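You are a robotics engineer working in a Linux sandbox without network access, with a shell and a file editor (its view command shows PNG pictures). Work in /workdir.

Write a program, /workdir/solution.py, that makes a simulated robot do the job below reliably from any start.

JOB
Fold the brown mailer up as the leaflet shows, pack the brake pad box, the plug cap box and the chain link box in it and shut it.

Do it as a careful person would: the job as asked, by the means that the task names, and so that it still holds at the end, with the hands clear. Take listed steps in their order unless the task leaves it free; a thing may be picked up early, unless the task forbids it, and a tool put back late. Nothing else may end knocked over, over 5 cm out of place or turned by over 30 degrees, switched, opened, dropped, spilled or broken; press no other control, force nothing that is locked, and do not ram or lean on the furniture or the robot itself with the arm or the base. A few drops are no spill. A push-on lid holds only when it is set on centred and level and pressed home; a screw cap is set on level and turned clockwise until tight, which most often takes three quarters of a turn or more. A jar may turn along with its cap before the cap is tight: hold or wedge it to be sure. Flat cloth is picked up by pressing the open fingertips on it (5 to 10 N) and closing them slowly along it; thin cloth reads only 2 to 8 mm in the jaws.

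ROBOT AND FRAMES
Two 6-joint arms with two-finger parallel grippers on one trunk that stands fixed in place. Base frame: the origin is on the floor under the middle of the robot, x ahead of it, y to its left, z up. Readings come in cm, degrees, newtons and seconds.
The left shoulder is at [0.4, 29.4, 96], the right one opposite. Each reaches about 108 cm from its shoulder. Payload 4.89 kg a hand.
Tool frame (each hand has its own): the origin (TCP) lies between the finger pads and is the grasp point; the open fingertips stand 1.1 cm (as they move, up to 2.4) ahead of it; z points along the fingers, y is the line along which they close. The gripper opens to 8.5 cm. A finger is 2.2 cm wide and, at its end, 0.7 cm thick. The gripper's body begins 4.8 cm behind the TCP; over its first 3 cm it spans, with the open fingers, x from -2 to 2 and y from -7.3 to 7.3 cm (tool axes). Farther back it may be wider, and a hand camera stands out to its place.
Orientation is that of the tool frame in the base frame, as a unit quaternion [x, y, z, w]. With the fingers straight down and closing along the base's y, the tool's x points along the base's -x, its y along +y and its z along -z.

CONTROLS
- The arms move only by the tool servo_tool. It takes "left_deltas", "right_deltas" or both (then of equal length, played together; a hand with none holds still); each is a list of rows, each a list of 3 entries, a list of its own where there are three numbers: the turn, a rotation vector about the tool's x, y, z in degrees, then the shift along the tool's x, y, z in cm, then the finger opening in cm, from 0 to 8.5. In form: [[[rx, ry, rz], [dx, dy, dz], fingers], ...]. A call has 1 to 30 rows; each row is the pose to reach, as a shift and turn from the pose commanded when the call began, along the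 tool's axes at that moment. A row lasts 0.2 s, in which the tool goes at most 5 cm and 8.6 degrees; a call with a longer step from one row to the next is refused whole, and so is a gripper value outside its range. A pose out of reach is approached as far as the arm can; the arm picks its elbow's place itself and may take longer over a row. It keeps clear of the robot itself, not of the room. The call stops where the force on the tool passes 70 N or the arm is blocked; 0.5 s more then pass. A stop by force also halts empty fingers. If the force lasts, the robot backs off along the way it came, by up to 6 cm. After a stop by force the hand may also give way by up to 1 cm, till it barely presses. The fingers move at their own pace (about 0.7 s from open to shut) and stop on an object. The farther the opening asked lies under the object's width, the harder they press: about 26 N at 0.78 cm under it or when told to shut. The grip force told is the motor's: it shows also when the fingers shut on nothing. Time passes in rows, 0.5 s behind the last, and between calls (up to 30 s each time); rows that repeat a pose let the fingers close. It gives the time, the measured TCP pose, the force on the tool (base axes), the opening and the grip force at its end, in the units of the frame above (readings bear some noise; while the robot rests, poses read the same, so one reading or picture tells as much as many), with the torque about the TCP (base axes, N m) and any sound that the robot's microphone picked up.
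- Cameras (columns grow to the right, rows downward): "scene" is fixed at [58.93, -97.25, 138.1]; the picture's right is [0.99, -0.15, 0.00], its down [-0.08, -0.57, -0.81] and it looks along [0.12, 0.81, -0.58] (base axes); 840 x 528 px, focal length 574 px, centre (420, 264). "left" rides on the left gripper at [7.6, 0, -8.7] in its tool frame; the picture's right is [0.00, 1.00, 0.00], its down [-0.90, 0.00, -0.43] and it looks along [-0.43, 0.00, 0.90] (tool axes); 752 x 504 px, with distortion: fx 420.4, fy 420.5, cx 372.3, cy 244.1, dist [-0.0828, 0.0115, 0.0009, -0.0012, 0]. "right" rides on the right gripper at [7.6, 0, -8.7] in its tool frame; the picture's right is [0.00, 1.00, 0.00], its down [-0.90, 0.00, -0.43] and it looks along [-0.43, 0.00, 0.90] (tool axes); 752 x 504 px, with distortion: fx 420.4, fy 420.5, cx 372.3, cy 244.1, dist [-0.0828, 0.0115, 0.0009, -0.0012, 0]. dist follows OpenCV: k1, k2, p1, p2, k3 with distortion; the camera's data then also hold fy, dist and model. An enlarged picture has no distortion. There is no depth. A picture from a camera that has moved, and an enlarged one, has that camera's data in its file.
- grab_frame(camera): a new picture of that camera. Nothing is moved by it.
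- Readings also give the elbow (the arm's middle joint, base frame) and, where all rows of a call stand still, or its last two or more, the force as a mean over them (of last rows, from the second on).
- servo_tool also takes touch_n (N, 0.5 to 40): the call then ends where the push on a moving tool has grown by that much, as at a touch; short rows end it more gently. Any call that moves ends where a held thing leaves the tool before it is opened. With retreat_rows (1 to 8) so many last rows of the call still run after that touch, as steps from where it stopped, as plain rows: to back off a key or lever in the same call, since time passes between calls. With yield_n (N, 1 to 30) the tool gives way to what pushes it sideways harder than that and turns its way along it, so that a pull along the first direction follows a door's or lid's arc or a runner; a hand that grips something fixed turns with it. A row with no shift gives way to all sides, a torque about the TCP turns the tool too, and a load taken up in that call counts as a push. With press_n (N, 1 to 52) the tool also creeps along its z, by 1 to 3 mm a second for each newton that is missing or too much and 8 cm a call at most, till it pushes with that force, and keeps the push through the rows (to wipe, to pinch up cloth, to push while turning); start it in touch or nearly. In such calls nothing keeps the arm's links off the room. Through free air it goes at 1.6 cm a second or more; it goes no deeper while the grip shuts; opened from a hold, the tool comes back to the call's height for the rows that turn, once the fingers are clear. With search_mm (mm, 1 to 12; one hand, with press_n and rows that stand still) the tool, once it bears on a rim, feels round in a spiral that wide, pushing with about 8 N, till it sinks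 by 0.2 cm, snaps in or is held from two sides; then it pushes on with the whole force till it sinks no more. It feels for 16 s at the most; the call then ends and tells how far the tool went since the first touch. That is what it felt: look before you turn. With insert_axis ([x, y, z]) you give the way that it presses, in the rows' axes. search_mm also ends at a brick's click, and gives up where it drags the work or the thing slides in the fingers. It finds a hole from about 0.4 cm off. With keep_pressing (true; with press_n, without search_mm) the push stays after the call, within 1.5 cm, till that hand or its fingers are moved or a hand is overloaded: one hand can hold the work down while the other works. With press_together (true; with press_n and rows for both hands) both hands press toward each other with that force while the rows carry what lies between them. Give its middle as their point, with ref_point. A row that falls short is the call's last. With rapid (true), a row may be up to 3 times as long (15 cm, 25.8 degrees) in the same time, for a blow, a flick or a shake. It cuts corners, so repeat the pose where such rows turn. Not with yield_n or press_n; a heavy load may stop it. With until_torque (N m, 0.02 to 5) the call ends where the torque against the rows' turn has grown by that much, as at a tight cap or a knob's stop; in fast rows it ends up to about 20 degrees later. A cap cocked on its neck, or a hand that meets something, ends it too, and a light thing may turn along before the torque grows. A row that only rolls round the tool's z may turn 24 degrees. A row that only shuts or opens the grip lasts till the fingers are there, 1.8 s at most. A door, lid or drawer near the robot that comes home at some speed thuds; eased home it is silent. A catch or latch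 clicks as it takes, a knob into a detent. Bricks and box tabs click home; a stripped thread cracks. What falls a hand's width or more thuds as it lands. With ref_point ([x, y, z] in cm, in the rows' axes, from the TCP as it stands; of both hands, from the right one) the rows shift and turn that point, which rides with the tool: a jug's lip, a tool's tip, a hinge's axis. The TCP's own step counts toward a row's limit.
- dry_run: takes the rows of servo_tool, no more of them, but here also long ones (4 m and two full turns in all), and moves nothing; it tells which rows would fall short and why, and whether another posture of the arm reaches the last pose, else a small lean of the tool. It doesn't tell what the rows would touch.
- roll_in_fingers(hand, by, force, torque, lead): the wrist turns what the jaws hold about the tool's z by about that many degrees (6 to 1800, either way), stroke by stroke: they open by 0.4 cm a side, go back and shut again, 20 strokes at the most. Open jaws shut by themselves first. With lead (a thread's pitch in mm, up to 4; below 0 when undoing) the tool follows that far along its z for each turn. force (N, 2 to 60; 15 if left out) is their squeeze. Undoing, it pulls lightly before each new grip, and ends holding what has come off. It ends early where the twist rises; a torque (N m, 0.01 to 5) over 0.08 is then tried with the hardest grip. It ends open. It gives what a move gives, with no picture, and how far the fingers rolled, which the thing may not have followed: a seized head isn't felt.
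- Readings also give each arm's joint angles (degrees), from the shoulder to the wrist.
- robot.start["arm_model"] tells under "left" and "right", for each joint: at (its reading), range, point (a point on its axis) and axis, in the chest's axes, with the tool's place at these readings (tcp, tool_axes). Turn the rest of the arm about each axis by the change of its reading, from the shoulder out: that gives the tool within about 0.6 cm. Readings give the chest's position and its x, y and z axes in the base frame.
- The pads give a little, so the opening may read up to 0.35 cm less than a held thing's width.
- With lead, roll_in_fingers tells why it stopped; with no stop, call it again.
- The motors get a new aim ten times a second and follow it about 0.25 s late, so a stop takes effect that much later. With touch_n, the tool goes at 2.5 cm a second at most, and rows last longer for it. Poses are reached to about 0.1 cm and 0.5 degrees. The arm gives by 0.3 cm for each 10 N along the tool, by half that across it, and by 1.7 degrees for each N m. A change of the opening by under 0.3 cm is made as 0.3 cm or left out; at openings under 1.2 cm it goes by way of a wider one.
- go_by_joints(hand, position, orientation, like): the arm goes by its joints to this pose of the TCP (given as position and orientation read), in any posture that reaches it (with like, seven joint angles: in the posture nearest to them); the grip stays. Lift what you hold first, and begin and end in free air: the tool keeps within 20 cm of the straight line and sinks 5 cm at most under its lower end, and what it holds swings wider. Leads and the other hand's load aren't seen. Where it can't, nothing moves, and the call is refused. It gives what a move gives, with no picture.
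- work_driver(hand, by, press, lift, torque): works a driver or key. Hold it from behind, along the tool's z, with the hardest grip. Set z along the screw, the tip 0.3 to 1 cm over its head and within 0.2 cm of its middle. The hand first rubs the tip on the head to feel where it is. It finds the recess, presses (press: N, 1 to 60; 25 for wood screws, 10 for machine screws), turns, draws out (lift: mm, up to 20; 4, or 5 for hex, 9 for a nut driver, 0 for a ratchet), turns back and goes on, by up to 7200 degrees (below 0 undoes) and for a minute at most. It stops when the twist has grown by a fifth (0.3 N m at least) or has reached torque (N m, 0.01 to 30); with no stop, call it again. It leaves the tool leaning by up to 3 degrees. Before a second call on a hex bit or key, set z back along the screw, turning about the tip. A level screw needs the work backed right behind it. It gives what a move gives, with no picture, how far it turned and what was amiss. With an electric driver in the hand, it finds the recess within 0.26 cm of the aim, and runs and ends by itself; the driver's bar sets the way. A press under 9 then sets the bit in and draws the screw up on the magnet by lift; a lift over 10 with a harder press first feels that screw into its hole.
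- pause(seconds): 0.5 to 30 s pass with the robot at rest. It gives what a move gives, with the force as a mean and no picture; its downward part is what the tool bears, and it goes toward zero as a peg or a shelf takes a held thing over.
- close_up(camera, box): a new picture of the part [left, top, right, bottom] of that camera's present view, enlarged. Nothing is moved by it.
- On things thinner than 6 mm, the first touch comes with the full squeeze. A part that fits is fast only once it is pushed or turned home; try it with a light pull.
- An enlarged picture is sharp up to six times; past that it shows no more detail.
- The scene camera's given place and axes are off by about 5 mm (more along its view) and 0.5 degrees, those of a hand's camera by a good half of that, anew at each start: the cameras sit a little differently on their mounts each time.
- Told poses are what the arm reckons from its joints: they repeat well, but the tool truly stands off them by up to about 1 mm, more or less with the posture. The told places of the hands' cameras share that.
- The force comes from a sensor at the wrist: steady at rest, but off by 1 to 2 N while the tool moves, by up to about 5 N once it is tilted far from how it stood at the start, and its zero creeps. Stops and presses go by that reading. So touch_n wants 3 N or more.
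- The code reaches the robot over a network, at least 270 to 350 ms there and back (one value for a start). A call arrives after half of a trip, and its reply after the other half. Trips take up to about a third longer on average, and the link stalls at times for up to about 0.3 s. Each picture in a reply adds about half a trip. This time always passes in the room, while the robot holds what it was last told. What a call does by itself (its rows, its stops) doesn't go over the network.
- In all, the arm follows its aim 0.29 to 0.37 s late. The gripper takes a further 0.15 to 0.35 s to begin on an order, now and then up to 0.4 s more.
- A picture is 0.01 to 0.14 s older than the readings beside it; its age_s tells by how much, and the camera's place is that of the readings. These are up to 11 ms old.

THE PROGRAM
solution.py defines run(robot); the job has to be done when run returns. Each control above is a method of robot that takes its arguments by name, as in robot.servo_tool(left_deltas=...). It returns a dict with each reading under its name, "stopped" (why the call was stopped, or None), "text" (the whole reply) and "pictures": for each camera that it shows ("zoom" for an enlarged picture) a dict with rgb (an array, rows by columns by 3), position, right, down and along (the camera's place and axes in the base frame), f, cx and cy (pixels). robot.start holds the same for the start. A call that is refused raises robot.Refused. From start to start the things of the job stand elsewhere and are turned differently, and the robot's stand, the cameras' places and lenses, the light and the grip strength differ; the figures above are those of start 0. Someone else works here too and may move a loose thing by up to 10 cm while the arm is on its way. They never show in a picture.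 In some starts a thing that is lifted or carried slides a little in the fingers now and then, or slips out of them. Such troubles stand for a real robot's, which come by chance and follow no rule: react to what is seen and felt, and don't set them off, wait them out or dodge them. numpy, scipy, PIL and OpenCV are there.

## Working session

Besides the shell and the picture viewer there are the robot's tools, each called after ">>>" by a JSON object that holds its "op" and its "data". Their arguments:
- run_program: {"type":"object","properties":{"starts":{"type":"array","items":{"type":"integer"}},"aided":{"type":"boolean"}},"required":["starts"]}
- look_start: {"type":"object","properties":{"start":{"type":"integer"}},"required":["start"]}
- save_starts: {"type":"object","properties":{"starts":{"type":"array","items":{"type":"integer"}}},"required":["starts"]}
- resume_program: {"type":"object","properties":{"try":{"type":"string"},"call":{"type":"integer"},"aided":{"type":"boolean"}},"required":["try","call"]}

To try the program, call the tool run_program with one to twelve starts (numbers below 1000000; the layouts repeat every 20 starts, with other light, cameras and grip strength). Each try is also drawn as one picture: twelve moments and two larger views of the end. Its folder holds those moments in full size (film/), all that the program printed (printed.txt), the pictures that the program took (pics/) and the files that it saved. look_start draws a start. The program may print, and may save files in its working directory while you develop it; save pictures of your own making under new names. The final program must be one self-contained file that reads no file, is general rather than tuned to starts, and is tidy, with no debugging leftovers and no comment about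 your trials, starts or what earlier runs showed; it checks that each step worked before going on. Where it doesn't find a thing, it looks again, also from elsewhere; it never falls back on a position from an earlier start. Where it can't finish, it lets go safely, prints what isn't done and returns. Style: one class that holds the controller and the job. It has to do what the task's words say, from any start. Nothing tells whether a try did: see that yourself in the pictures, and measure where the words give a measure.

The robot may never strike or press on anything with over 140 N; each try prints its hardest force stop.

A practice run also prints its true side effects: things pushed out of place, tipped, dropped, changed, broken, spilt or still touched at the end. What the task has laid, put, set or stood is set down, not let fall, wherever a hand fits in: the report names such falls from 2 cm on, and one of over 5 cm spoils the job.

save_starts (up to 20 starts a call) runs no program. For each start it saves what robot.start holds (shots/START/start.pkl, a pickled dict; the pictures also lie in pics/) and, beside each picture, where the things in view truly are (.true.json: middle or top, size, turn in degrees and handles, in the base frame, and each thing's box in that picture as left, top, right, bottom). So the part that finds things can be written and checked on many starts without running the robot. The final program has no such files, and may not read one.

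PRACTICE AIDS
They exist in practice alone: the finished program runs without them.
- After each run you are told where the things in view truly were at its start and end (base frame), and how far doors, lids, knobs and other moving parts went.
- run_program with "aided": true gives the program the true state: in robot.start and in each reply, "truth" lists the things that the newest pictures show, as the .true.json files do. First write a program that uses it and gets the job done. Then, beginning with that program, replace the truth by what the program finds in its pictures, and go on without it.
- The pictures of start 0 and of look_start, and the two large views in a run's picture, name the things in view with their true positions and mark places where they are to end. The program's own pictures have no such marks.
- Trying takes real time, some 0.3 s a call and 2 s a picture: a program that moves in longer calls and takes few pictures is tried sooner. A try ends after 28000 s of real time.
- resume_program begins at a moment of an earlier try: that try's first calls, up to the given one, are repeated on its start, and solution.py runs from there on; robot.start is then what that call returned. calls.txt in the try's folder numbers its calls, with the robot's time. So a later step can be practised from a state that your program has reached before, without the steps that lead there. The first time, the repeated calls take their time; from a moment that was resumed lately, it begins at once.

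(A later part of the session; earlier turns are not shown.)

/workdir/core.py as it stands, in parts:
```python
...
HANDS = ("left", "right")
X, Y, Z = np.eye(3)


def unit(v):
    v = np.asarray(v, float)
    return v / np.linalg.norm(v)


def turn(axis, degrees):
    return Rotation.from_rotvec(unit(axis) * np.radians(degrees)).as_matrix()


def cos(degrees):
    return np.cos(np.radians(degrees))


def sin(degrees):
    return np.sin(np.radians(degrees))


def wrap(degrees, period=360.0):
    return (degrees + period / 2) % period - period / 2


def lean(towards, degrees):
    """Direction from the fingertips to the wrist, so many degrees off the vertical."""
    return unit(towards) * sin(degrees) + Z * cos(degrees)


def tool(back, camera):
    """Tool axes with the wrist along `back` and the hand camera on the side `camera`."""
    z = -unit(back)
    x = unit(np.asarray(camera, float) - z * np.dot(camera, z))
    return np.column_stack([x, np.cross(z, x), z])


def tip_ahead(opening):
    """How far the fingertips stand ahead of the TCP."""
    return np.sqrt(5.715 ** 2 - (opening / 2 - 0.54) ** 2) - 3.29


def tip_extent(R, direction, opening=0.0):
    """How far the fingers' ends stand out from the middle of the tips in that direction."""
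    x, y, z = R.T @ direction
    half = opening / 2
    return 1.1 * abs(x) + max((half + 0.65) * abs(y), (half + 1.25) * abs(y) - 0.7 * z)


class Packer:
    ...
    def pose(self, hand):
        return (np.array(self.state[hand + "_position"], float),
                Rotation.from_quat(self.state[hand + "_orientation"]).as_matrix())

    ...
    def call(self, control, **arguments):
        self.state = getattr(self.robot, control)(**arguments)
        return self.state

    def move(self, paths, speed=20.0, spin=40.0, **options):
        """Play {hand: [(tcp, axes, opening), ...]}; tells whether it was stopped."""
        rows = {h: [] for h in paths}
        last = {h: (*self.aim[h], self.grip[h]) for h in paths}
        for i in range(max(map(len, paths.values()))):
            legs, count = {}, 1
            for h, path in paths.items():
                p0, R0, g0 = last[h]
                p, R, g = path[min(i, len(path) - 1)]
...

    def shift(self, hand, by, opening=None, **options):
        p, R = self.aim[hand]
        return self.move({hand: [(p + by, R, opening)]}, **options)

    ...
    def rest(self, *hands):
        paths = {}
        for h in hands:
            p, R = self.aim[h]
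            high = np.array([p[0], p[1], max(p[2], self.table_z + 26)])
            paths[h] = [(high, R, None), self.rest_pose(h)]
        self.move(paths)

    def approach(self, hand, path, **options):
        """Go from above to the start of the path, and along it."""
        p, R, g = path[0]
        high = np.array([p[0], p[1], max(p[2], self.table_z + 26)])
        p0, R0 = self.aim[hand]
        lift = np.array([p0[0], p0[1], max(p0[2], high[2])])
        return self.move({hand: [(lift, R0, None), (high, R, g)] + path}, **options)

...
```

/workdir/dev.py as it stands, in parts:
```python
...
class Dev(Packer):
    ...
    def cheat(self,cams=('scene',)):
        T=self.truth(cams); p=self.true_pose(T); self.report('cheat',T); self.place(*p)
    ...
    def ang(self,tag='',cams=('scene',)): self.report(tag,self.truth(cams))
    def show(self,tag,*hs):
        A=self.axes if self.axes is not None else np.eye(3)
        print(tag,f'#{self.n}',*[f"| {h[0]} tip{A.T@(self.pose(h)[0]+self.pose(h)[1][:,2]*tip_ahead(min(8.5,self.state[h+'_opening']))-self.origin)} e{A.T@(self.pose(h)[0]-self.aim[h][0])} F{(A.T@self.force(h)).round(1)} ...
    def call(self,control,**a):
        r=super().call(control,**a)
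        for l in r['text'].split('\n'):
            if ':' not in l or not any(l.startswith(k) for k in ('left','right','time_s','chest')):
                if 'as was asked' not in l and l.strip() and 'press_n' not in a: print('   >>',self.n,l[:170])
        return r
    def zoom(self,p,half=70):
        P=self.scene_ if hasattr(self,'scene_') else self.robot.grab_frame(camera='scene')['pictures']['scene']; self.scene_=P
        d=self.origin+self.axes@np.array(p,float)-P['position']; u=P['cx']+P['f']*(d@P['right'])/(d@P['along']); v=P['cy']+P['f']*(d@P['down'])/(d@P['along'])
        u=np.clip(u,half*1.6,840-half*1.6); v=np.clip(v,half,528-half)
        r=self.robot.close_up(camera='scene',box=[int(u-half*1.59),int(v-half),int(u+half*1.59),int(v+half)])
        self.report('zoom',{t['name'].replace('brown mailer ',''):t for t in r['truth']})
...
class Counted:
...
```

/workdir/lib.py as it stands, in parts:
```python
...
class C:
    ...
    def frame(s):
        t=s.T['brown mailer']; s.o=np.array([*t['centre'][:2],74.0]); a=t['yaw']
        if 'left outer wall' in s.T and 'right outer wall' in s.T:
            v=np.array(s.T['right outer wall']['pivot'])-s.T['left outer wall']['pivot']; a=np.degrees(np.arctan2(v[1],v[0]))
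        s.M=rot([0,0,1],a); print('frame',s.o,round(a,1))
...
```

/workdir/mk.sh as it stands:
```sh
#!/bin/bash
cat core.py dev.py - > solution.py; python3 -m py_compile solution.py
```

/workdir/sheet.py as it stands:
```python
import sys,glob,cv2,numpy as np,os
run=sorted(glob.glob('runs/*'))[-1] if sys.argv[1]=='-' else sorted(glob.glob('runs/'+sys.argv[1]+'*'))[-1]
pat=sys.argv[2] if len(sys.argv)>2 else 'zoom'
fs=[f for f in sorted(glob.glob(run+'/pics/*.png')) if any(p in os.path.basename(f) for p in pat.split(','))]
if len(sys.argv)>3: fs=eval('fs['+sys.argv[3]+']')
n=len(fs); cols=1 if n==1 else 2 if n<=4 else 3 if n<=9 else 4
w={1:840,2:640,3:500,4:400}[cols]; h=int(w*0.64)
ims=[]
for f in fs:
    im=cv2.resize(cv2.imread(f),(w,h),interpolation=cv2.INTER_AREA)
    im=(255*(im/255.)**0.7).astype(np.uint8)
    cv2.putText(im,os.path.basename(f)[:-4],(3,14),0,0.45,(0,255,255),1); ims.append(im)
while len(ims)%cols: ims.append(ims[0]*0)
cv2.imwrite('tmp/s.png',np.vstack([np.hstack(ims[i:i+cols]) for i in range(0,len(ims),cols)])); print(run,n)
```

```bash
cd /workdir && python3 - <<'EOF'
s=open('core.py').read()
i=s.index("    def approach(self")
s=s[:i]+'''    def approach(self, paths, height=26.0, **options):
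        """Go from above to the start of each hand's path, and along it."""
        full = {}
        for h, path in paths.items():
            (p0, R0), (p, R, g) = self.aim[h], path[0]
            z = max(p[2], self.table_z + height)
            full[h] = [(np.array([*p0[:2], max(p0[2], z)]), R0, None), (np.array([*p[:2], z]), R, g)] + path
        return self.move(full, **options)

    # ---- mailer frame
    def place(self, x, y, yaw):
        self.origin, self.yaw, self.axes = np.array([x, y, self.table_z]), yaw, turn(Z, yaw)

    def at(self, tip, R, opening=0.0):
        """The pose with the middle of the fingertips at `tip`, given in the mailer's frame."""
        return (self.origin + self.axes @ (np.asarray(tip, float) - R[:, 2] * tip_ahead(opening)),
                self.axes @ R, opening)

    def on_card(self, spot, R, opening, above):
        """The pose with the fingertips that far above the flat card."""
        return self.at([*spot, CARD + above + tip_extent(R, -Z, opening)], R, opening)

    def hold(self, hand, spot, R, opening=0.0, force=25.0):
        """Press the card down on the table at `spot`."""
        self.approach({hand: [self.on_card(spot, R, opening, 0.8)]})
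        self.move({hand: [self.on_card(spot, R, opening, -force * GIVE)]}, speed=3)

    def release(self, *hands):
        self.move({h: [(self.aim[h][0] + Z * 1.5, self.aim[h][1], None)] for h in hands}, speed=4)

    def slide(self, hands, x, y, yaw):
        """Take the pressed blank along to that place."""
        goal, change = np.array([x, y, self.table_z]), wrap(yaw - self.yaw)
        steps = int(max(abs(change) / 3, np.linalg.norm(goal - self.origin) / 1.5)) + 1
        paths = {h: [] for h in hands}
        for k in np.arange(1, steps + 1) / steps:
            swing = turn(Z, change * k)
            for h in hands:
                p, R = self.aim[h]
                paths[h].append((self.origin + (goal - self.origin) * k + swing @ (p - self.origin), swing @ R, None))
        self.move(paths)
        self.place(x, y, yaw)

    def drag(self, spots, x, y, yaw, force=12.0):
        R = self.axes.T @ turn(Z, -wrap(yaw - self.yaw) / 2) @ tool(Z, -X)
        self.approach({h: [self.on_card(spots[h], R, 0, 0.8)] for h in HANDS}, height=15)
        self.move({h: [self.on_card(spots[h], R, 0, -force * GIVE)] for h in HANDS}, speed=3)
        self.slide(HANDS, x, y, yaw)
        self.release(*HANDS)

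    def fold_path(self, hinge, flat, rise, keys, step=6.0):
        """Fingertip poses that push a flap round its crease.

        keys: rows of (angle, radius, offset, back, camera), blended in between."""
        angles = [k[0] for k in keys]
        path = []
        for a in np.linspace(angles[0], angles[-1], int(abs(angles[-1] - angles[0]) / step) + 2):
            radius, offset, back, camera = (
                np.array([np.interp(a, angles, v) for v in np.array([k[i] for k in keys], float).reshape(len(keys), -1).T])
                for i in (1, 2, 3, 4))
            R = tool(back, camera)
            along, normal = flat * cos(a) + rise * sin(a), rise * cos(a) - flat * sin(a)
            tip = hinge + offset + along * radius - normal * (CARD / 2 + tip_extent(R, normal))
            path.append(self.at(tip, R))
        return path

    # ---- the job
    def tip_blank(self, hand, degrees):
        """Rock the held blank over the table's edge."""
        p, R = self.aim[hand]
        pivot = np.array([self.edge, p[1], self.table_z])
        swings = [turn(-Y, degrees * k) for k in np.linspace(0, 1, 7)[1:]]
        self.move({hand: [(pivot + S @ (p - pivot), S @ R, None) for S in swings]})

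    def raise_back_wall(self):
        hinge, side = np.array([0, 5.65, CARD / 2]), lean(X, 55)
        self.hold("left", [-3, -2], tool(Z, -X), 5.0, force=22)
        self.tip_blank("left", 15)
        path = self.fold_path(hinge, Y, Z, [(12, 20, 5.5 * X, side, Z), (85, 20, 5.5 * X, side, Z)])
        p, R, g = path[0]
        self.approach({"right": [(p + self.axes @ X * 8, R, g), path[0]]})
        self.tip_blank("left", -15)
        self.move({"right": path})
        self.move({"right": path[:3:-1]})

    def crease_back_wall(self):
        hinge, side, upright = np.array([0, 5.65, CARD / 2]), lean(X, 55), lean(X + Y, 18)
        self.release("left")
        self.hold("left", [-19.5, 1.8], tool(lean(-X, 12), -X), 5.0, force=30)
        path = self.fold_path(hinge, Y, Z, [(35, 20, 5.5 * X, side, Z), (108, 20, 5.5 * X, side, Z),
                                            (120, 13, 4 * X, lean(X + 0.7 * Y, 40), -X),
                                            (132, 5.3, 0 * X, upright, -X), (149, 5.3, 0 * X, upright, -X)], step=4)
        self.move({"right": path})
        return path
'''
s=s.replace('X, Y, Z = np.eye(3)\n','X, Y, Z = np.eye(3)\nCARD = 0.3  # thickness of the card, cm\nGIVE = 0.03  # how far the arm gives along the tool, cm per N\n')
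open('core.py','w').write(s)
EOF
./mk.sh <<'EOF'
def run(robot):
    c=Dev(Counted(robot)); c.edge=63.0
    c.rest('left','right'); c.cheat()
    c.drag({'left':[-13,2.5],'right':[13,2.5]},c.edge+2,0,-90); c.show('drag'); c.rest('left','right'); c.cheat()
    mv=c.move
    def m(*a,**k):
        r=mv(*a,**k); c.show('m'); 
        if c.n>9: c.zoom([0,8,6],110)
        return r
    c.move=m
    c.raise_back_wall()
    c.crease_back_wall()
EOF
```

```text
(no output)
```

>>> {"op": "run_program", "data": {"starts": [9], "aided": true}}

```text
start 9: the program ran to its end; ended at 64 s after 30 calls; force stops 0; side effects: parts mailer left inner is still touched; picture: runs/013_start9/film.png
truly, at the start (base frame, cm): brown mailer middle [72.3, -11.1, 74.1], turned -89.0 degrees; brake pad box middle [83.0, 23.7, 74.8], turned 144.0 degrees; brown mailer inside top [72.7, -11.1, 74.3], turned -89.0 degrees; plug cap box middle [98.9, -36.7, 74.8], turned 36.0 degrees; chain link box middle [69.7, -45.1, 74.8], turned 106.0 degrees; brown mailer left inner wall middle [72.2, 8.7, 74.1], turned to 0.0 degrees (shut 90.0, open 0.0); brown mailer left wall top middle [72.2, 5.1, 74.1], turned to 0.0 degrees (shut 90.0, open 0.0); brown mailer left front ear middle [63.5, 0.4, 74.1], turned to -0.0 degrees (shut 90.0, open 0.0); brown mailer left outer wall middle [72.2, 1.5, 74.1], turned to -0.0 degrees (shut 90.0, open 0.0); brown mailer left back ear middle [81.0, 0.5, 74.1], turned to 0.0 degrees (shut 90.0, open 0.0); brown mailer front wall middle [63.5, -11.1, 74.1], turned to -0.0 degrees (shut 90.0, open 0.0); brown mailer right inner wall middle [72.5, -30.8, 74.1], turned to 0.0 degrees (shut 90.0, open 0.0); brown mailer right wall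 top middle [72.5, -27.2, 74.1], turned to 0.0 degrees (shut 90.0, open 0.0); brown mailer left lid wing middle [89.9, -0.3, 74.1], turned to 0.0 degrees (shut 90.0, open 0.0); brown mailer back wall middle [81.3, -11.0, 74.1], turned to -0.0 degrees (shut 90.0, open 0.0); brown mailer right front ear middle [63.7, -22.6, 74.1], turned to -0.0 degrees (shut 90.0, open 0.0)
truly, at the end (base frame, cm): brown mailer middle [67.6, -3.2, 74.2], turned -91.0 degrees; brake pad box middle [83.0, 23.7, 74.8], turned 144.0 degrees; brown mailer inside top [68.0, -3.2, 74.3], turned -91.0 degrees; plug cap box middle [98.9, -36.7, 74.8], turned 36.0 degrees; brown mailer left inner wall middle [68.0, 16.5, 74.1], turned to 0.2 degrees (shut 90.0, open 0.0); brown mailer left wall top middle [68.0, 13.0, 74.1], turned to -0.2 degrees (shut 90.0, open 0.0); brown mailer left outer wall middle [67.9, 9.4, 74.1], turned to -0.0 degrees (shut 90.0, open 0.0); brown mailer back wall middle [76.5, -3.4, 74.2], turned to 0.0 degrees (shut 90.0, open 0.0); brown mailer left back ear middle [76.6, 8.1, 74.2], turned to 0.0 degrees (shut 90.0, open 0.0); brown mailer front wall middle [58.7, -3.0, 74.2], turned to 0.1 degrees (shut 90.0, open 0.0); brown mailer right outer wall middle [67.3, -15.8, 74.2], turned to 0.1 degrees (shut 90.0, open 0.0); brown mailer left front ear middle [59.1, 8.5, 74.2], turned to 0.1 degrees (shut 90.0, open 0.0); brown mailer right back ear middle [76.1, -14.9, 74.2], turned to 0.1 degrees (shut 90.0, open 0.0); brown mailer right front ear middle [58.6, -14.5, 74.2], turned to 0.1 degrees (shut 90.0, open 0.0); brown mailer lid middle [85.3, -3.6, 74.1], turned to -0.0 degrees (shut 90.0, open 0.0); brown mailer right wall top middle [67.3, -19.4, 74.2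], turned to 0.4 degrees (shut 90.0, open 0.0)
truly, parts that move: brown mailer left inner wall turns from 90 (shut) to 0 (open) degrees: 0 at the start, 0 to 0.3 on the way, 0.2 at the end; brown mailer left wall top turns from 90 (shut) to 0 (open) degrees: 0 at the start, -0.2 to 0.3 on the way, -0.2 at the end; brown mailer left front ear turns from 90 (shut) to 0 (open) degrees: -0 at the start, -0 to 0.1 on the way, 0.1 at the end; brown mailer left outer wall turns from 90 (shut) to 0 (open) degrees: -0 at the start, -0 to -0 on the way, -0 at the end; brown mailer left back ear turns from 90 (shut) to 0 (open) degrees: 0 at the start, 0 to 0 on the way, 0 at the end; brown mailer front wall turns from 90 (shut) to 0 (open) degrees: -0 at the start, -0 to 0.1 on the way, 0.1 at the end; brown mailer right inner wall turns from 90 (shut) to 0 (open) degrees: 0 at the start, 0 to 0 on the way, -0 at the end; brown mailer right wall top turns from 90 (shut) to 0 (open) degrees: 0 at the start, 0 to 0.4 on the way, 0.4 at the end
] F[ 0.4  0.3 -1. ] g0.0
  [cheat] #8  pose [ 67.7  -3.2 -91. ] tilt 0 off [3.2 2.7] -1.0
m #9 | l tip[-2.98 -1.98  1.1 ] e[0.01 0.03 0.  ] F[0.5 0.1 0.5] g5.01 | r tip[38.92 -7.99 29.59] e[-0.02  0.04 -0.01] F[-0.   0.4 -1.3] g0.0
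m #10 | l tip[-3.   -1.94  0.34] e[-0.01  0.07  0.67] F[-1.4 -2.3 14.1] g5.16 | r tip[38.91 -8.03 29.62] e[-0.03 -0.    0.02] F[-0.1 -0.  -1.3] g0.0
  [zoom] #11  pose [ 67.7   -3.2  -91.23] tilt 0 off [0. 0.] -0.2
   >> 12 stopped in row 3 (left hand): the held thing left the tool; the commanded pose is now the measured one
m #12 | l tip[-2.97 -2.07  0.61] e[0. 0. 0.] F[-0.4  0.4  2.6] g5.04 | r tip[38.92 -8.   29.6 ] e[-0.02  0.03  0.  ] F[-0.1 -0.  -1.2] g0.0
  [zoom] #13  pose [ 67.7   -3.2  -91.23] tilt 0 off [0. 0.] -0.2
m #14 | l tip[-2.95 -2.04  0.63] e[0.02 0.02 0.02] F[1.2 0.  2.9] g5.04 | r tip[ 5.45 25.55  2.65] e[-0.05  0.   -0.01] F[-0.4  0.4 -1.2] g0.0
  [zoom] #15  pose [ 67.7   -3.2  -91.23] tilt 0 off [0. 0.] -0.2
m #16 | l tip[-2.98 -1.66  0.55] e[-0.02  0.29  0.63] F[ 1.2  4.9 11.9] g5.24 | r tip[ 5.44 25.55  2.67] e[-0.06 -0.01  0.  ] F[-0.4  0.6 -1. ] g0.0
  [zoom] #17  pose [ 67.7   -3.2  -91.23] tilt 0 off [0. 0.] -0.2
m #18 | l tip[-2.99 -1.66  0.52] e[-0.03  0.29  0.6 ] F[ 1.   4.9 11. ] g5.24 | r tip[ 5.46  8.95 19.97] e[-0.04  0.06  0.02] F[-0.9  0.3 -1.1] g0.0
  [zoom] #19  pose [ 67.7   -3.2  -91.54] tilt 0 off [0. 0.] -0.5
m #20 | l tip[-2.98 -1.66  0.51] e[-0.02  0.29  0.58] F[ 0.2  5.  11. ] g5.28 | r tip[ 5.45 23.22  9.91] e[-0.05 -0.01  0.03] F[-0.6  0.3 -1.6] g0.0
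  [zoom] #21  pose [ 67.6   -3.2  -91.23] tilt 0 off [ 0.  -0.1] -0.2
m #22 | l tip[-3.   -1.96  1.32] e[-0.03  0.03 -0.07] F[ 0.8  0.6 -1. ] g5.01 | r tip[ 5.46 23.22  9.86] e[-0.04 -0.01 -0.02] F[-0.4  0.1 -1.7] g0.0
  [zoom] #23  pose [ 67.6   -3.2  -91.23] tilt 0 off [ 0.  -0.1] -0.2
m #24 | l tip[-19.51   1.81   1.29] e[-0.01  0.   -0.04] F[ 0.3 -0.4  0.5] g5.01 | r tip[ 5.45 23.22  9.87] e[-0.05 -0.01 -0.01] F[-0.7 -0.  -1.5] g0.0
  [zoom] #25  pose [ 67.6  -3.2 -91. ] tilt 0 off [ 0.  -0.1] 0.0
m #26 | l tip[-19.51   1.84   0.54] e[-0.    0.04  0.86] F[ 0.7 -3.3 21.8] g5.28 | r tip[ 5.46 23.17  9.92] e[-0.04 -0.06  0.04] F[-0.9  0.1 -1.4] g0.0
  [zoom] #27  pose [ 67.6  -3.2 -91. ] tilt 0 off [ 0.  -0.1] 0.0
m #29 | l tip[-19.51   1.85   0.53] e[-0.    0.05  0.85] F[ 0.8 -3.3 22.2] g5.28 | r tip[-0.04  1.38  3.47] e[-0.04 -0.02  0.09] F[-0.7  0.3  1. ] g0.0
  [zoom] #30  pose [ 67.6   -3.2  -91.23] tilt 0 off [ 0.  -0.1] -0.2
```

```bash
cd /workdir && head -4 runs/013_start9/printed.txt; head -9 runs/013_start9/calls.txt | cut -c1-200
```

```text
  [cheat] #2  pose [ 72.3 -11.1 -89. ] tilt 0
drag #6 | l tip[-13.05   2.45   1.46] e[-0.05 -0.05  0.02] F[-0.  -0.3 -0.8] g0.0 | r tip[12.95  2.54  1.47] e[-0.05  0.03  0.03] F[ 0.4  0.3 -1. ] g0.0
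  [cheat] #8  pose [ 67.7  -3.2 -91. ] tilt 0 off [3.2 2.7] -1.0
m #9 | l tip[-2.98 -1.98  1.1 ] e[0.01 0.03 0.  ] F[0.5 0.1 0.5] g5.01 | r tip[38.92 -7.99 29.59] e[-0.02  0.04 -0.01] F[-0.   0.4 -1.3] g0.0
1 2.7 s servo_tool
2 3.1 s grab_frame
3 7.5 s servo_tool
4 9.1 s servo_tool
5 11.9 s servo_tool
6 13.4 s servo_tool
7 17.4 s servo_tool
8 17.8 s grab_frame
9 22.8 s servo_tool
```

View /workdir/runs/013_start9/film.png

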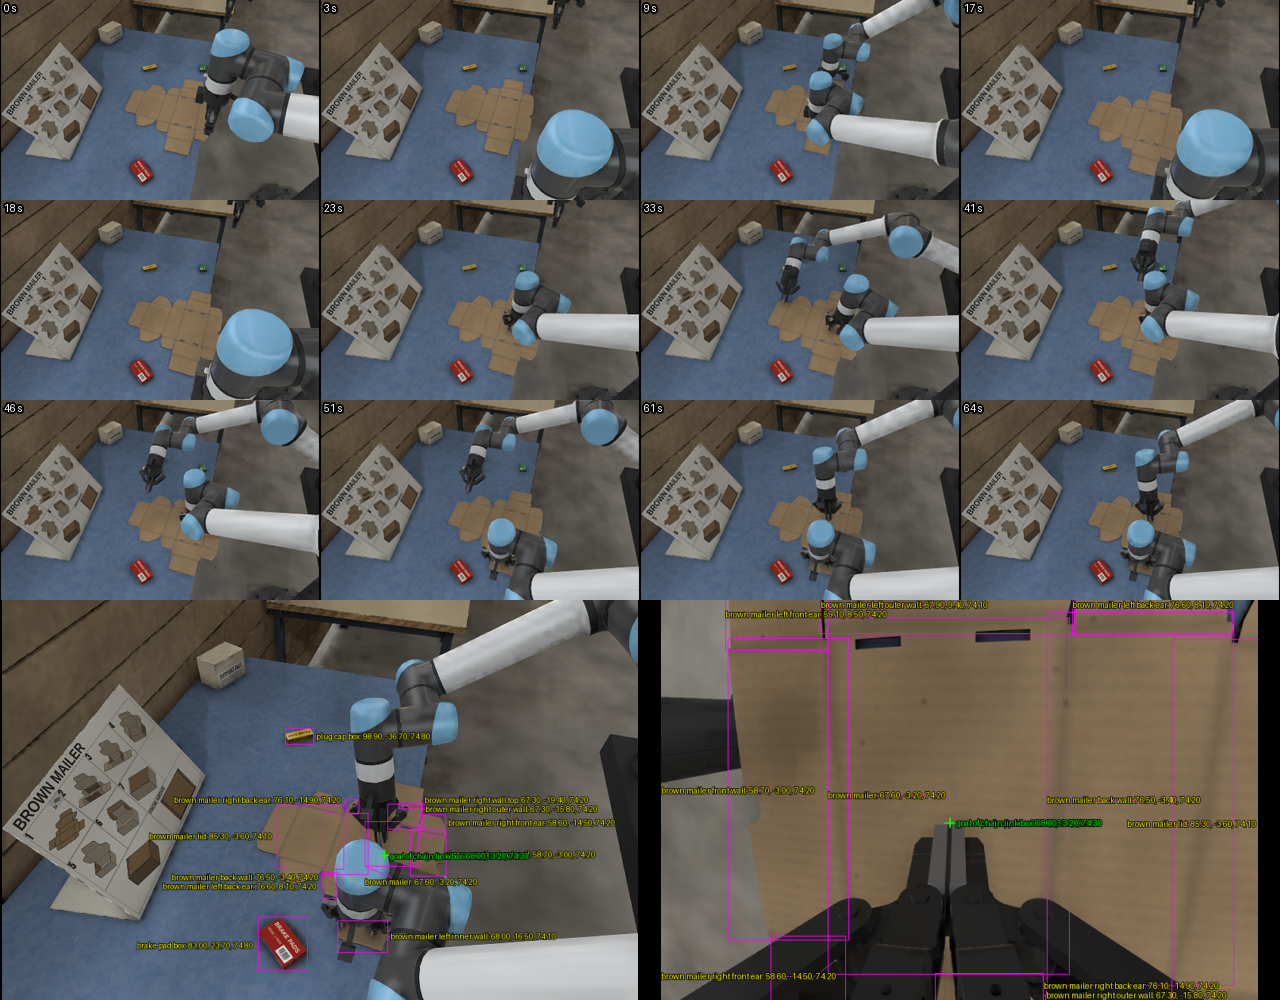

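```bash
cd /workdir && ./mk.sh <<'EOF'
def run(robot):
    c=Dev(Counted(robot)); c.edge=63.0
    c.rest('left','right'); c.cheat()
    R=tool(Z,-Y)
    for F,sp,v,op in ((10,3,[-4,0,0],0),(10,15,[-4,0,0],0),(30,3,[4,0,0],0),(30,15,[0,4,0],0),(10,15,[0,-4,0],8.5),(30,15,[-4,0,0],8.5)):
        c.hold('right',[0,0],R,op,force=F); c.show('hold','right')
        c.shift('right',c.axes@np.array(v,float),speed=sp); c.show(f'F{F} sp{sp} {v} op{op}','right')
        c.release('right'); c.shift('right',Z*10); c.cheat(('scene','right'))
    c.hold('left',[-13,0],R,8.5,force=45)
    for F in (8,20):
        c.hold('right',[5,0],R,0,force=F); c.show('hold','right')
        c.shift('right',c.axes@X*3,speed=2); c.show('slip','right'); c.release('right')
EOF
```

```text
(no output)
```

>>> {"op": "run_program", "data": {"starts": [9], "aided": true}}

```text
start 9: the program ran to its end; ended at 98 s after 55 calls; force stops 2, the hardest at 85 N; side effects: none; picture: runs/014_start9/film.png
truly, at the start (base frame, cm): brown mailer middle [72.3, -11.1, 74.1], turned -89.0 degrees; brake pad box middle [83.0, 23.7, 74.8], turned 144.0 degrees; brown mailer inside top [72.7, -11.1, 74.3], turned -89.0 degrees; plug cap box middle [98.9, -36.7, 74.8], turned 36.0 degrees; chain link box middle [69.7, -45.1, 74.8], turned 106.0 degrees; brown mailer left inner wall middle [72.2, 8.7, 74.1], turned to 0.0 degrees (shut 90.0, open 0.0); brown mailer left wall top middle [72.2, 5.1, 74.1], turned to 0.0 degrees (shut 90.0, open 0.0); brown mailer left front ear middle [63.5, 0.4, 74.1], turned to -0.0 degrees (shut 90.0, open 0.0); brown mailer left outer wall middle [72.2, 1.5, 74.1], turned to -0.0 degrees (shut 90.0, open 0.0); brown mailer left back ear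 middle [81.0, 0.5, 74.1], turned to 0.0 degrees (shut 90.0, open 0.0); brown mailer front wall middle [63.5, -11.1, 74.1], turned to -0.0 degrees (shut 90.0, open 0.0); brown mailer right inner wall middle [72.5, -30.8, 74.1], turned to 0.0 degrees (shut 90.0, open 0.0); brown mailer right wall top middle [72.5, -27.2, 74.1], turned to 0.0 degrees (shut 90.0, open 0.0); brown mailer left lid wing middle [89.9, -0.3, 74.1], turned to 0.0 degrees (shut 90.0, open 0.0); brown mailer back wall middle [81.3, -11.0, 74.1], turned to -0.0 degrees (shut 90.0, open 0.0); brown mailer right front ear middle [63.7, -22.6, 74.1], turned to -0.0 degrees (shut 90.0, open 0.0)
truly, at the end (base frame, cm): brown mailer middle [71.7, -10.8, 74.2], turned -90.0 degrees; brake pad box middle [83.0, 23.7, 74.8], turned 144.0 degrees; brown mailer inside top [72.1, -10.8, 74.3], turned -90.0 degrees; plug cap box middle [98.9, -36.7, 74.8], turned 36.0 degrees; brown mailer right outer wall middle [71.7, -23.4, 74.2], turned to 0.1 degrees (shut 90.0, open 0.0); brown mailer front wall middle [62.8, -10.8, 74.2], turned to 0.2 degrees (shut 90.0, open 0.0); brown mailer back wall middle [80.6, -10.9, 74.2], turned to -0.0 degrees (shut 90.0, open 0.0); brown mailer right front ear middle [62.9, -22.3, 74.2], turned to 0.2 degrees (shut 90.0, open 0.0); brown mailer right back ear middle [80.5, -22.4, 74.2], turned to 0.2 degrees (shut 90.0, open 0.0); brown mailer right wall top middle [71.7, -27.0, 74.2], turned to 0.0 degrees (shut 90.0, open 0.0); brown mailer right inner wall middle [71.7, -30.6, 74.2], turned to 0.0 degrees (shut 90.0, open 0.0); brown mailer left outer wall middle [71.7, 1.8, 74.2], turned to 0.0 degrees (shut 90.0, open 0.0); brown mailer left front ear middle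 [63.0, 0.7, 74.2], turned to 0.4 degrees (shut 90.0, open 0.0); brown mailer left back ear middle [80.5, 0.7, 74.2], turned to 0.4 degrees (shut 90.0, open 0.0); brown mailer lid middle [89.4, -10.9, 74.1], turned to 0.0 degrees (shut 90.0, open 0.0); brown mailer right lid wing middle [89.4, -21.5, 74.2], turned to 0.2 degrees (shut 90.0, open 0.0)
truly, parts that move: brown mailer left inner wall turns from 90 (shut) to 0 (open) degrees: 0 at the start, 0 to 0 on the way, -0 at the end; brown mailer left wall top turns from 90 (shut) to 0 (open) degrees: 0 at the start, -0.1 to 0 on the way, -0.1 at the end; brown mailer left front ear turns from 90 (shut) to 0 (open) degrees: -0 at the start, -0 to 0.4 on the way, 0.4 at the end; brown mailer left outer wall turns from 90 (shut) to 0 (open) degrees: -0 at the start, -0 to 0.1 on the way, 0 at the end; brown mailer left back ear turns from 90 (shut) to 0 (open) degrees: 0 at the start, 0 to 0.4 on the way, 0.4 at the end; brown mailer front wall turns from 90 (shut) to 0 (open) degrees: -0 at the start, -0 to 0.2 on the way, 0.2 at the end; brown mailer right inner wall turns from 90 (shut) to 0 (open) degrees: 0 at the start, 0 to 0 on the way, 0 at the end; brown mailer right wall top turns from 90 (shut) to 0 (open) degrees: 0 at the start, 0 to 0 on the way, 0 at the end
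 #25 | r tip[-0.02  0.09  0.25] e[-0.02  0.09  0.85] F[ 1.6 -5.1 16.6] g0.0
   >> 26 stops so far: 1, the hardest at 70 N
   >> 26 stopped in row 2 (right hand): the force on the tool passed its limit at 70 N (the readings are from after the stop); the commanded pose is now the measured one
F30 sp15 [0, 4, 0] op0 #26 | r tip[-0.13  1.82  0.27] e[0. 0. 0.] F[ 0.1 -1.3  2.1] g0.0
   >> 27 stops so far: 1, the hardest at 70 N
   >> 28 stops so far: 1, the hardest at 70 N
  [cheat] #30  pose [ 73.6   -9.8  -90.31] tilt 0 off [-0.1  0.8] 0.0
   >> 31 stops so far: 1, the hardest at 70 N
   >> 32 stops so far: 1, the hardest at 70 N
hold #32 | r tip[0.04 0.03 0.28] e[0.04 0.03 0.28] F[ 0.4 -1.9  7.1] g8.55
   >> 33 stops so far: 1, the hardest at 70 N
F10 sp15 [0, -4, 0] op8.5 #33 | r tip[-0.04 -3.85  0.32] e[-0.04  0.15  0.32] F[-1.3  2.5  6.3] g8.52
   >> 34 stops so far: 1, the hardest at 70 N
   >> 35 stops so far: 1, the hardest at 70 N
  [cheat] #37  pose [ 71.3   -9.8  -90.31] tilt 0 off [ 0.01 -2.3 ] -0.0
   >> 38 stops so far: 1, the hardest at 70 N
   >> 39 stops so far: 1, the hardest at 70 N
hold #39 | r tip[-0.05  0.02  0.28] e[-0.05  0.02  0.88] F[ 1.4 -5.4 17.7] g8.55
   >> 40 stops so far: 1, the hardest at 70 N
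F30 sp15 [-4, 0, 0] op8.5 #40 | r tip[-3.76  0.15  0.17] e[0.22 0.15 0.77] F[ 7.1 -1.6 15.6] g8.68
   >> 41 stops so far: 1, the hardest at 70 N
   >> 42 stops so far: 1, the hardest at 70 N
  [cheat] #44  pose [ 71.5   -7.7  -91.53] tilt 0 off [-2.1   0.19] -1.2
   >> 45 stops so far: 1, the hardest at 70 N
   >> 46 stops so far: 1, the hardest at 70 N
   >> 47 stops so far: 2, the hardest at 85 N
   >> 47 stopped in row 5 (left hand): the force on the tool passed its limit at 85 N (the readings are from after the stop) (hand on the other arm); the commanded pose is now the
   >> 48 stops so far: 2, the hardest at 85 N
   >> 49 stops so far: 2, the hardest at 85 N
hold #49 | r tip[4.15 0.06 0.25] e[-0.78  0.05  0.19] F[-3.8 -2.4  9.2] g0.0
   >> 50 stops so far: 2, the hardest at 85 N
slip #50 | r tip[7.1  0.16 0.26] e[-0.82  0.14  0.2 ] F[-5.2 -1.1  9.4] g0.0
   >> 51 stops so far: 2, the hardest at 85 N
   >> 52 stops so far: 2, the hardest at 85 N
   >> 53 stops so far: 2, the hardest at 85 N
hold #53 | r tip[4.39 0.05 0.25] e[-0.55  0.04  0.55] F[ 1.8 -6.5 18.5] g0.0
   >> 54 stops so far: 2, the hardest at 85 N
slip #54 | r tip[6.96 0.18 0.27] e[-0.96  0.16  0.57] F[-5.9 -4.3 18.9] g0.0
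   >> 55 stops so far: 2, the hardest at 85 N
```

```bash
cd /workdir && grep -v "stops so far" runs/014_start9/printed.txt | head -16
```

```text
  [cheat] #2  pose [ 72.3 -11.1 -89. ] tilt 0
hold #4 | r tip[-0.06  0.01  0.28] e[-0.05  0.01  0.28] F[ 0.7 -1.2  4. ] g0.0
F10 sp3 [-4, 0, 0] op0 #5 | r tip[-3.99  0.    0.3 ] e[-0.    0.01  0.3 ] F[ 3.2 -1.5  6.1] g0.0
  [cheat] #9  pose [ 72.5  -9.6 -90. ] tilt 0 off [-1.5   0.23] -1.0
hold #11 | r tip[-0.02  0.03  0.26] e[-0.02  0.02  0.26] F[ 1.1 -1.3  5. ] g0.0
F10 sp15 [-4, 0, 0] op0 #12 | r tip[-4.02  0.06  0.28] e[-0.02  0.06  0.28] F[ 2.6 -0.2  5.3] g0.0
  [cheat] #16  pose [ 72.7   -8.   -90.92] tilt 0 off [-1.6  0.2] -0.9
hold #18 | r tip[-0.01  0.04  0.25] e[-0.    0.04  0.85] F[ 2.4 -5.1 15.8] g0.0
F30 sp3 [4, 0, 0] op0 #19 | r tip[3.62 0.15 0.24] e[-0.35  0.13  0.84] F[-7.2 -1.4 15.9] g0.0
  [cheat] #23  pose [ 72.8   -9.9  -90.31] tilt 0 off [1.9  0.13] 0.6
hold #25 | r tip[-0.02  0.09  0.25] e[-0.02  0.09  0.85] F[ 1.6 -5.1 16.6] g0.0
   >> 26 stopped in row 2 (right hand): the force on the tool passed its limit at 70 N (the readings are from after the stop); the commanded pose is now the measured one
F30 sp15 [0, 4, 0] op0 #26 | r tip[-0.13  1.82  0.27] e[0. 0. 0.] F[ 0.1 -1.3  2.1] g0.0
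  [cheat] #30  pose [ 73.6   -9.8  -90.31] tilt 0 off [-0.1  0.8] 0.0
hold #32 | r tip[0.04 0.03 0.28] e[0.04 0.03 0.28] F[ 0.4 -1.9  7.1] g8.55
F10 sp15 [0, -4, 0] op8.5 #33 | r tip[-0.04 -3.85  0.32] e[-0.04  0.15  0.32] F[-1.3  2.5  6.3] g8.52
```

```bash
cd /workdir && python3 - <<'EOF'
s=open('core.py').read()
a=s.index("    def move(self"); b=s.index("    def shift(self")
s=s[:a]+'''    def rows(self, paths, speed, spin):
        """Cut {hand: [(tcp, axes, opening), ...]} into rows that the hands play together."""
        rows = {h: [] for h in paths}
        last = {h: (*self.aim[h], self.grip[h]) for h in paths}
        for i in range(max(map(len, paths.values()))):
            legs, count = {}, 1
            for h, path in paths.items():
                p0, R0, g0 = last[h]
                p, R, g = path[min(i, len(path) - 1)]
                last[h] = (p, R, g0 if g is None else g)
                rotation = Rotation.from_matrix(R0.T @ R).as_rotvec()
                legs[h] = (p0, R0, p - p0, rotation, last[h][2])
                seconds = max(np.linalg.norm(p - p0) / speed, np.degrees(np.linalg.norm(rotation)) / spin)
                count = max(count, int(np.ceil(seconds / 0.2 - 1e-6)))
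            for h, (p0, R0, shift, rotation, g) in legs.items():
                rows[h] += [(p0 + shift * k, R0 @ Rotation.from_rotvec(rotation * k).as_matrix(), g)
                            for k in np.arange(1, count + 1) / count]
        return rows

    def move(self, paths, speed=20.0, spin=40.0, **options):
        """Play the paths; tells why the move was stopped, or None."""
        rows = self.rows(paths, speed, spin)
        while any(rows.values()):
            deltas = {}
            for h in rows:
                p0, R0 = self.aim[h]
                deltas[h + "_deltas"] = [
                    [Rotation.from_matrix(R0.T @ R).as_rotvec(degrees=True).tolist(),
                     (R0.T @ (p - p0)).tolist(), float(g)] for p, R, g in rows[h][:30]]
            reply = self.call("servo_tool", **deltas, **options)
            if reply["stopped"]:
                self.aim = {h: self.pose(h) for h in HANDS}
                return reply["stopped"]
            for h in rows:
                p, R, self.grip[h] = rows[h][:30][-1]
                self.aim[h], rows[h] = (p, R), rows[h][30:]
        return None

'''+s[b:]
a=s.index("    def hold(self"); b=s.index("    def fold_path(self")
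s=s[:a]+'''    def hold(self, hand, spot, R, opening=0.0, force=25.0):
        """Press the card down on the table at `spot`; the aim allows for the way the arm gives."""
        self.approach({hand: [self.on_card(spot, R, opening, 0.8)]})
        p, R, g = self.on_card(spot, R, opening, 0)
        outward = unit((p - SHOULDER[hand]) * [1, 1, 0])
        self.move({hand: [(p, R, g), (p - (Z + 0.22 * outward) * force * GIVE, R, g)]}, speed=3)

    def release(self, *hands):
        self.move({h: [(self.pose(h)[0], self.aim[h][1], None), (self.pose(h)[0] + Z * 1.5, self.aim[h][1], None)]
                   for h in hands}, speed=4)

    def shove(self, poses):
        """Cage the flat blank by two opposite inside corners, and take it through the poses."""
        middle = self.yaw + wrap(poses[-1][2] - self.yaw) / 2
        spots = {}
        corner = max((np.array([i * 14.15, j * 5.78, 0]) for i in (-1, 1) for j in (-1, 1)),
                     key=lambda c: (turn(Z, middle) @ c)[1])
        for h, c in (("left", corner), ("right", -corner)):
            camera = max((X, -X, Y, -Y), key=lambda v: turn(Z, middle) @ v @ (SHOULDER[h] - self.origin))
            spots[h] = (c, tool(Z, camera))

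        def cage(h, gap, height):
            c, R = spots[h]
            return self.at(c + np.sign(c) * (gap + np.abs(R[:, 0]) * 1.1 + np.abs(R[:, 1]) * 0.65) + Z * height, R)

        self.approach({h: [cage(h, 1.0, 1.5)] for h in HANDS}, height=15)
        self.move({h: [cage(h, 1.0, 0.08), cage(h, 0.1, 0.08)] for h in HANDS}, speed=2)
        paths = {h: [] for h in HANDS}
        for x, y, yaw in poses:
            x0, y0, yaw0 = *(self.origin + self.axes @ PIVOT)[:2], self.yaw
            x1, y1, _ = [x, y, 0] + turn(Z, yaw) @ PIVOT
            change = wrap(yaw - yaw0)
            for k in np.linspace(0, 1, int(max(abs(change) / 3, np.hypot(x1 - x0, y1 - y0) / 1.2)) + 2)[1:]:
                pivot = np.array([x0 + (x1 - x0) * k, y0 + (y1 - y0) * k, 0])
                self.place(*(pivot - turn(Z, yaw0 + change * k) @ PIVOT)[:2], yaw0 + change * k)
                for h in HANDS:
                    paths[h].append(cage(h, 0.1, 0.08))
        self.move(paths)
        self.move({h: [cage(h, 0.5, 0.2), cage(h, 0.5, 2)] for h in HANDS}, speed=4)

'''+s[b:]
s=s.replace('GIVE = 0.03  # how far the arm gives along the tool, cm per N\n','GIVE = 0.045  # how far the arm gives under a press, cm per N\nSHOULDER = {"left": np.array([6.0, 42, 96]), "right": np.array([6.0, -42, 96])}\nPIVOT = np.array([0, 8.4, 0])  # middle of the flat blank, from the middle of its base\n')
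open('core.py','w').write(s)
d=open('dev.py').read()
d=d.replace("if 'as was asked' not in l and","if 'as was asked' not in l and 'stops so far' not in l and")
d=d.replace("    def zoom(self","""    def trace(self,zoom=None,half=110,hands=()):
        mv=self.move
        def m(paths,*a,**k):
            r=mv(paths,*a,**k); self.show('m',*hands)
            if zoom is not None: self.zoom(zoom,half)
            return r
        self.move=m
    def zoom(self""")
open('dev.py','w').write(d)
EOF
./mk.sh <<'EOF'
def run(robot):
    c=Dev(Counted(robot)); c.edge=63.0
    c.rest('left','right'); c.cheat(); c.trace()
    c.shove([(c.edge+2,0,-90)]); del c.move; c.rest('left','right'); c.ang('after')
    c.trace([0,8,6])
    c.raise_back_wall()
    c.crease_back_wall()
EOF
```

```text
(no output)
```

>>> {"op": "run_program", "data": {"starts": [9], "aided": true}}

```text
start 9: the program ran to its end; ended at 69 s after 31 calls; force stops 0; side effects: parcel table is still touched; picture: runs/015_start9/film.png
truly, at the start (base frame, cm): brown mailer middle [72.3, -11.1, 74.1], turned -89.0 degrees; brake pad box middle [83.0, 23.7, 74.8], turned 144.0 degrees; brown mailer inside top [72.7, -11.1, 74.3], turned -89.0 degrees; plug cap box middle [98.9, -36.7, 74.8], turned 36.0 degrees; chain link box middle [69.7, -45.1, 74.8], turned 106.0 degrees; brown mailer left inner wall middle [72.2, 8.7, 74.1], turned to 0.0 degrees (shut 90.0, open 0.0); brown mailer left wall top middle [72.2, 5.1, 74.1], turned to 0.0 degrees (shut 90.0, open 0.0); brown mailer left front ear middle [63.5, 0.4, 74.1], turned to -0.0 degrees (shut 90.0, open 0.0); brown mailer left outer wall middle [72.2, 1.5, 74.1], turned to -0.0 degrees (shut 90.0, open 0.0); brown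 mailer left back ear middle [81.0, 0.5, 74.1], turned to 0.0 degrees (shut 90.0, open 0.0); brown mailer front wall middle [63.5, -11.1, 74.1], turned to -0.0 degrees (shut 90.0, open 0.0); brown mailer right inner wall middle [72.5, -30.8, 74.1], turned to 0.0 degrees (shut 90.0, open 0.0); brown mailer right wall top middle [72.5, -27.2, 74.1], turned to 0.0 degrees (shut 90.0, open 0.0); brown mailer left lid wing middle [89.9, -0.3, 74.1], turned to 0.0 degrees (shut 90.0, open 0.0); brown mailer back wall middle [81.3, -11.0, 74.1], turned to -0.0 degrees (shut 90.0, open 0.0); brown mailer right front ear middle [63.7, -22.6, 74.1], turned to -0.0 degrees (shut 90.0, open 0.0)
truly, at the end (base frame, cm): brown mailer middle [63.6, -2.2, 74.2], turned -77.0 degrees; brake pad box middle [83.0, 23.7, 74.8], turned 144.0 degrees; brown mailer inside top [64.0, -2.1, 74.3], turned -77.0 degrees; plug cap box middle [98.9, -36.7, 74.8], turned 36.0 degrees; brown mailer back wall middle [72.3, -0.2, 74.2], turned to -0.2 degrees (shut 90.0, open 0.0); brown mailer left inner wall middle [59.1, 17.0, 74.1], turned to 0.1 degrees (shut 90.0, open 0.0); brown mailer left wall top middle [59.9, 13.5, 74.1], turned to -0.0 degrees (shut 90.0, open 0.0); brown mailer left back ear middle [69.5, 11.0, 74.2], turned to 0.1 degrees (shut 90.0, open 0.0); brown mailer left outer wall middle [60.7, 10.1, 74.2], turned to -0.1 degrees (shut 90.0, open 0.0); brown mailer front wall middle [55.0, -4.2, 74.1], turned to -0.2 degrees (shut 90.0, open 0.0); brown mailer left lid wing middle [78.2, 12.0, 75.8], turned to 0.1 degrees (shut 90.0, open 0.0); brown mailer lid middle [80.5, 1.7, 75.8], turned to 17.3 degrees (shut 90.0, open 0.0); brown mailer right back ear middle [74.7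, -11.4, 74.2], turned to -0.0 degrees (shut 90.0, open 0.0); brown mailer right outer wall middle [66.4, -14.5, 74.2], turned to 0.3 degrees (shut 90.0, open 0.0); brown mailer left front ear middle [52.5, 7.0, 74.1], turned to -0.9 degrees (shut 90.0, open 0.0); brown mailer right wall top middle [67.3, -18.0, 74.2], turned to -0.1 degrees (shut 90.0, open 0.0)
truly, parts that move: brown mailer left inner wall turns from 90 (shut) to 0 (open) degrees: 0 at the start, 0 to 0.1 on the way, 0.1 at the end; brown mailer left wall top turns from 90 (shut) to 0 (open) degrees: 0 at the start, -0.3 to 0 on the way, -0 at the end; brown mailer left front ear turns from 90 (shut) to 0 (open) degrees: -0 at the start, -2.4 to -0 on the way, -0.9 at the end; brown mailer left outer wall turns from 90 (shut) to 0 (open) degrees: -0 at the start, -0.1 to 0.7 on the way, -0.1 at the end; brown mailer left back ear turns from 90 (shut) to 0 (open) degrees: 0 at the start, 0 to 0.1 on the way, 0.1 at the end; brown mailer front wall turns from 90 (shut) to 0 (open) degrees: -0 at the start, -9.1 to 0.1 on the way, -0.2 at the end; brown mailer right inner wall turns from 90 (shut) to 0 (open) degrees: 0 at the start, 0 to 0 on the way, 0 at the end; brown mailer right wall top turns from 90 (shut) to 0 (open) degrees: 0 at the start, -0.1 to 0 on the way, -0.1 at the end
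1 -0.01] F[ 0.8 -0.2 -0.2] g5.01 | r tip[41.99 -5.95 29.58] e[-0.01  0.04 -0.02] F[-0.7 -0.2  0.1] g0.0
  [zoom] #10 F=-2 pose [ 68.    -4.9  -86.31] tilt 0 off [4.9 3. ] 3.7
m #11 | l tip[-3.07 -1.89  0.28] e[0.05 0.26 0.92] F[ 1.7  1.6 18.4] g5.24 | r tip[42.   -5.99 29.6 ] e[0. 0. 0.] F[-0.4 -0.3 -0.2] g0.0
  [zoom] #12 F=-5 pose [ 68.    -4.9  -86.31] tilt 0 off [4.9 3. ] 3.7
m #13 | l tip[-3.05 -2.07  0.2 ] e[ 0.07 -0.07  0.87] F[-0.5 -5.7 18. ] g5.24 | r tip[42.01 -6.   29.62] e[ 0.01 -0.01  0.02] F[-0.7  0.1 -0.2] g0.0
  [zoom] #14 F=-9 lFE=-2 pose [ 67.8  -4.9 -86. ] tilt 12 off [4.9 2.8] 4.0
m #15 | l tip[-3.05 -2.36  0.05] e[ 0.07 -0.33  0.69] F[ -1.8 -10.6  16.7] g5.43 | r tip[ 5.75 25.85  2.84] e[0.24 0.27 0.18] F[4.3 6.8 1.3] g0.0
  [zoom] #16 B=-16 Lid=-13 rW=-3 Tuck=3 pose [ 67.  -3. -76.] tilt 19 off [3. 2.] 14.0
m #17 | l tip[-3.09 -2.16 -0.18] e[0.02 0.01 0.43] F[ 0.8 -3.4  8.4] g5.4 | r tip[ 5.62 25.74  2.72] e[0.11 0.17 0.06] F[ 1.1  5.2 -0.6] g0.0
  [zoom] #18 B=-11 Lid=-7 pose [ 66.6  -3.  -76. ] tilt 13 off [3.  1.6] 14.0
   >> 19 stopped in row 8 (left hand): the held thing left the tool; the commanded pose is now the measured one
m #19 | l tip[-3.18 -2.35 -0.42] e[0. 0. 0.] F[-0.2 -2.5  2.6] g5.32 | r tip[ 5.61 20.76 13.68] e[0. 0. 0.] F[-0.2  2.4 -0.9] g0.0
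  [zoom] #20 B=5 Lid=5 pose [ 64.8  -2.8 -78. ] tilt 25 off [ 2.8 -0.2] 12.0
m #21 | l tip[-3.18 -2.3  -0.27] e[-0.01  0.05  0.16] F[-0.8 -2.8  6.3] g5.28 | r tip[ 5.5  23.2   9.87] e[ 0.   -0.02 -0.01] F[-1.   0.5 -0.8] g0.0
  [zoom] #22 B=-2 Lid=18 pose [ 63.6  -2.2 -77. ] tilt 15 off [ 2.2 -1.4] 13.0
m #23 | l tip[-3.21 -2.22  1.12] e[-0.03  0.08 -0.06] F[0.1 0.5 0. ] g4.97 | r tip[ 5.45 23.24  9.8 ] e[-0.05  0.02 -0.08] F[-0.8  0.  -0.7] g0.0
  [zoom] #24 Lid=17 pose [ 63.6  -2.2 -77. ] tilt 0 off [ 2.2 -1.4] 13.0
m #25 | l tip[-19.51   1.87   1.28] e[ 0.    0.07 -0.04] F[ 0.1 -0.4  0.3] g4.97 | r tip[ 5.46 23.23  9.81] e[-0.04  0.01 -0.07] F[-1.3  0.4 -1.3] g0.0
  [zoom] #26 Lid=17 pose [ 63.6  -2.2 -77. ] tilt 0 off [ 2.2 -1.4] 13.0
m #27 | l tip[-19.53   1.77   0.23] e[0.08 0.24 0.97] F[ 3.6 -0.3 22.8] g5.43 | r tip[ 5.48 23.19  9.85] e[-0.02 -0.03 -0.03] F[-1.   0.2 -1. ] g0.0
  [zoom] #28 Lid=17 pose [ 63.6  -2.2 -77. ] tilt 0 off [ 2.2 -1.4] 13.0
m #30 | l tip[-19.63   1.78   0.22] e[-0.03  0.25  0.97] F[ 1.2 -1.8 22.9] g5.36 | r tip[0.01 1.38 3.42] e[ 0.02 -0.01  0.04] F[-0.8  0.1 -0.2] g0.0
  [zoom] #31 Lid=17 pose [ 63.6   -2.2  -77.01] tilt 0 off [ 2.2 -1.4] 13.0
```

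```bash
cd /workdir && head -7 runs/015_start9/printed.txt; python3 sheet.py - zoom 0:6
```

```text
  [cheat] #2  pose [ 72.3 -11.1 -89. ] tilt 0
m #3 | l tip[-15.88   7.83   1.57] e[-0.07 -0.04  0.07] F[ 0.5 -0.   0.4] g0.0 | r tip[15.73 -7.89  1.55] e[-0.06  0.    0.05] F[-0.3  0.1 -0.7] g0.0
m #4 | l tip[-14.94   7.01   0.1 ] e[-0.03  0.03  0.02] F[ 0.   0.  -0.5] g0.0 | r tip[14.88 -6.94  0.09] e[-0.01  0.05  0.01] F[ 0.7 -0.   0. ] g0.0
m #5 | l tip[-14.85   6.96   0.33] e[ 0.05 -0.02  0.25] F[2.4 1.5 4.4] g0.0 | r tip[14.86 -6.98  0.12] e[-0.04 -0.01  0.04] F[ 0.1 -0.7 -0.5] g0.0
m #6 | l tip[-15.34   7.34   2.02] e[-0.04 -0.04  0.02] F[ 0.5  0.2 -0.2] g0.0 | r tip[15.26 -7.31  2.04] e[-0.04  0.06  0.04] F[ 0.2  0.4 -0.3] g0.0
  [after] #8  pose [ 68.   -4.9 -86. ] tilt 0 off [4.9 3. ] 4.0
m #9 | l tip[-3.05 -1.99  1.09] e[-0.05  0.01 -0.01] F[ 0.8 -0.2 -0.2] g5.01 | r tip[41.99 -5.95 29.58] e[-0.01  0.04 -0.02] F[-0.7 -0.2  0.1] g0.0
runs/015_start9 6
```

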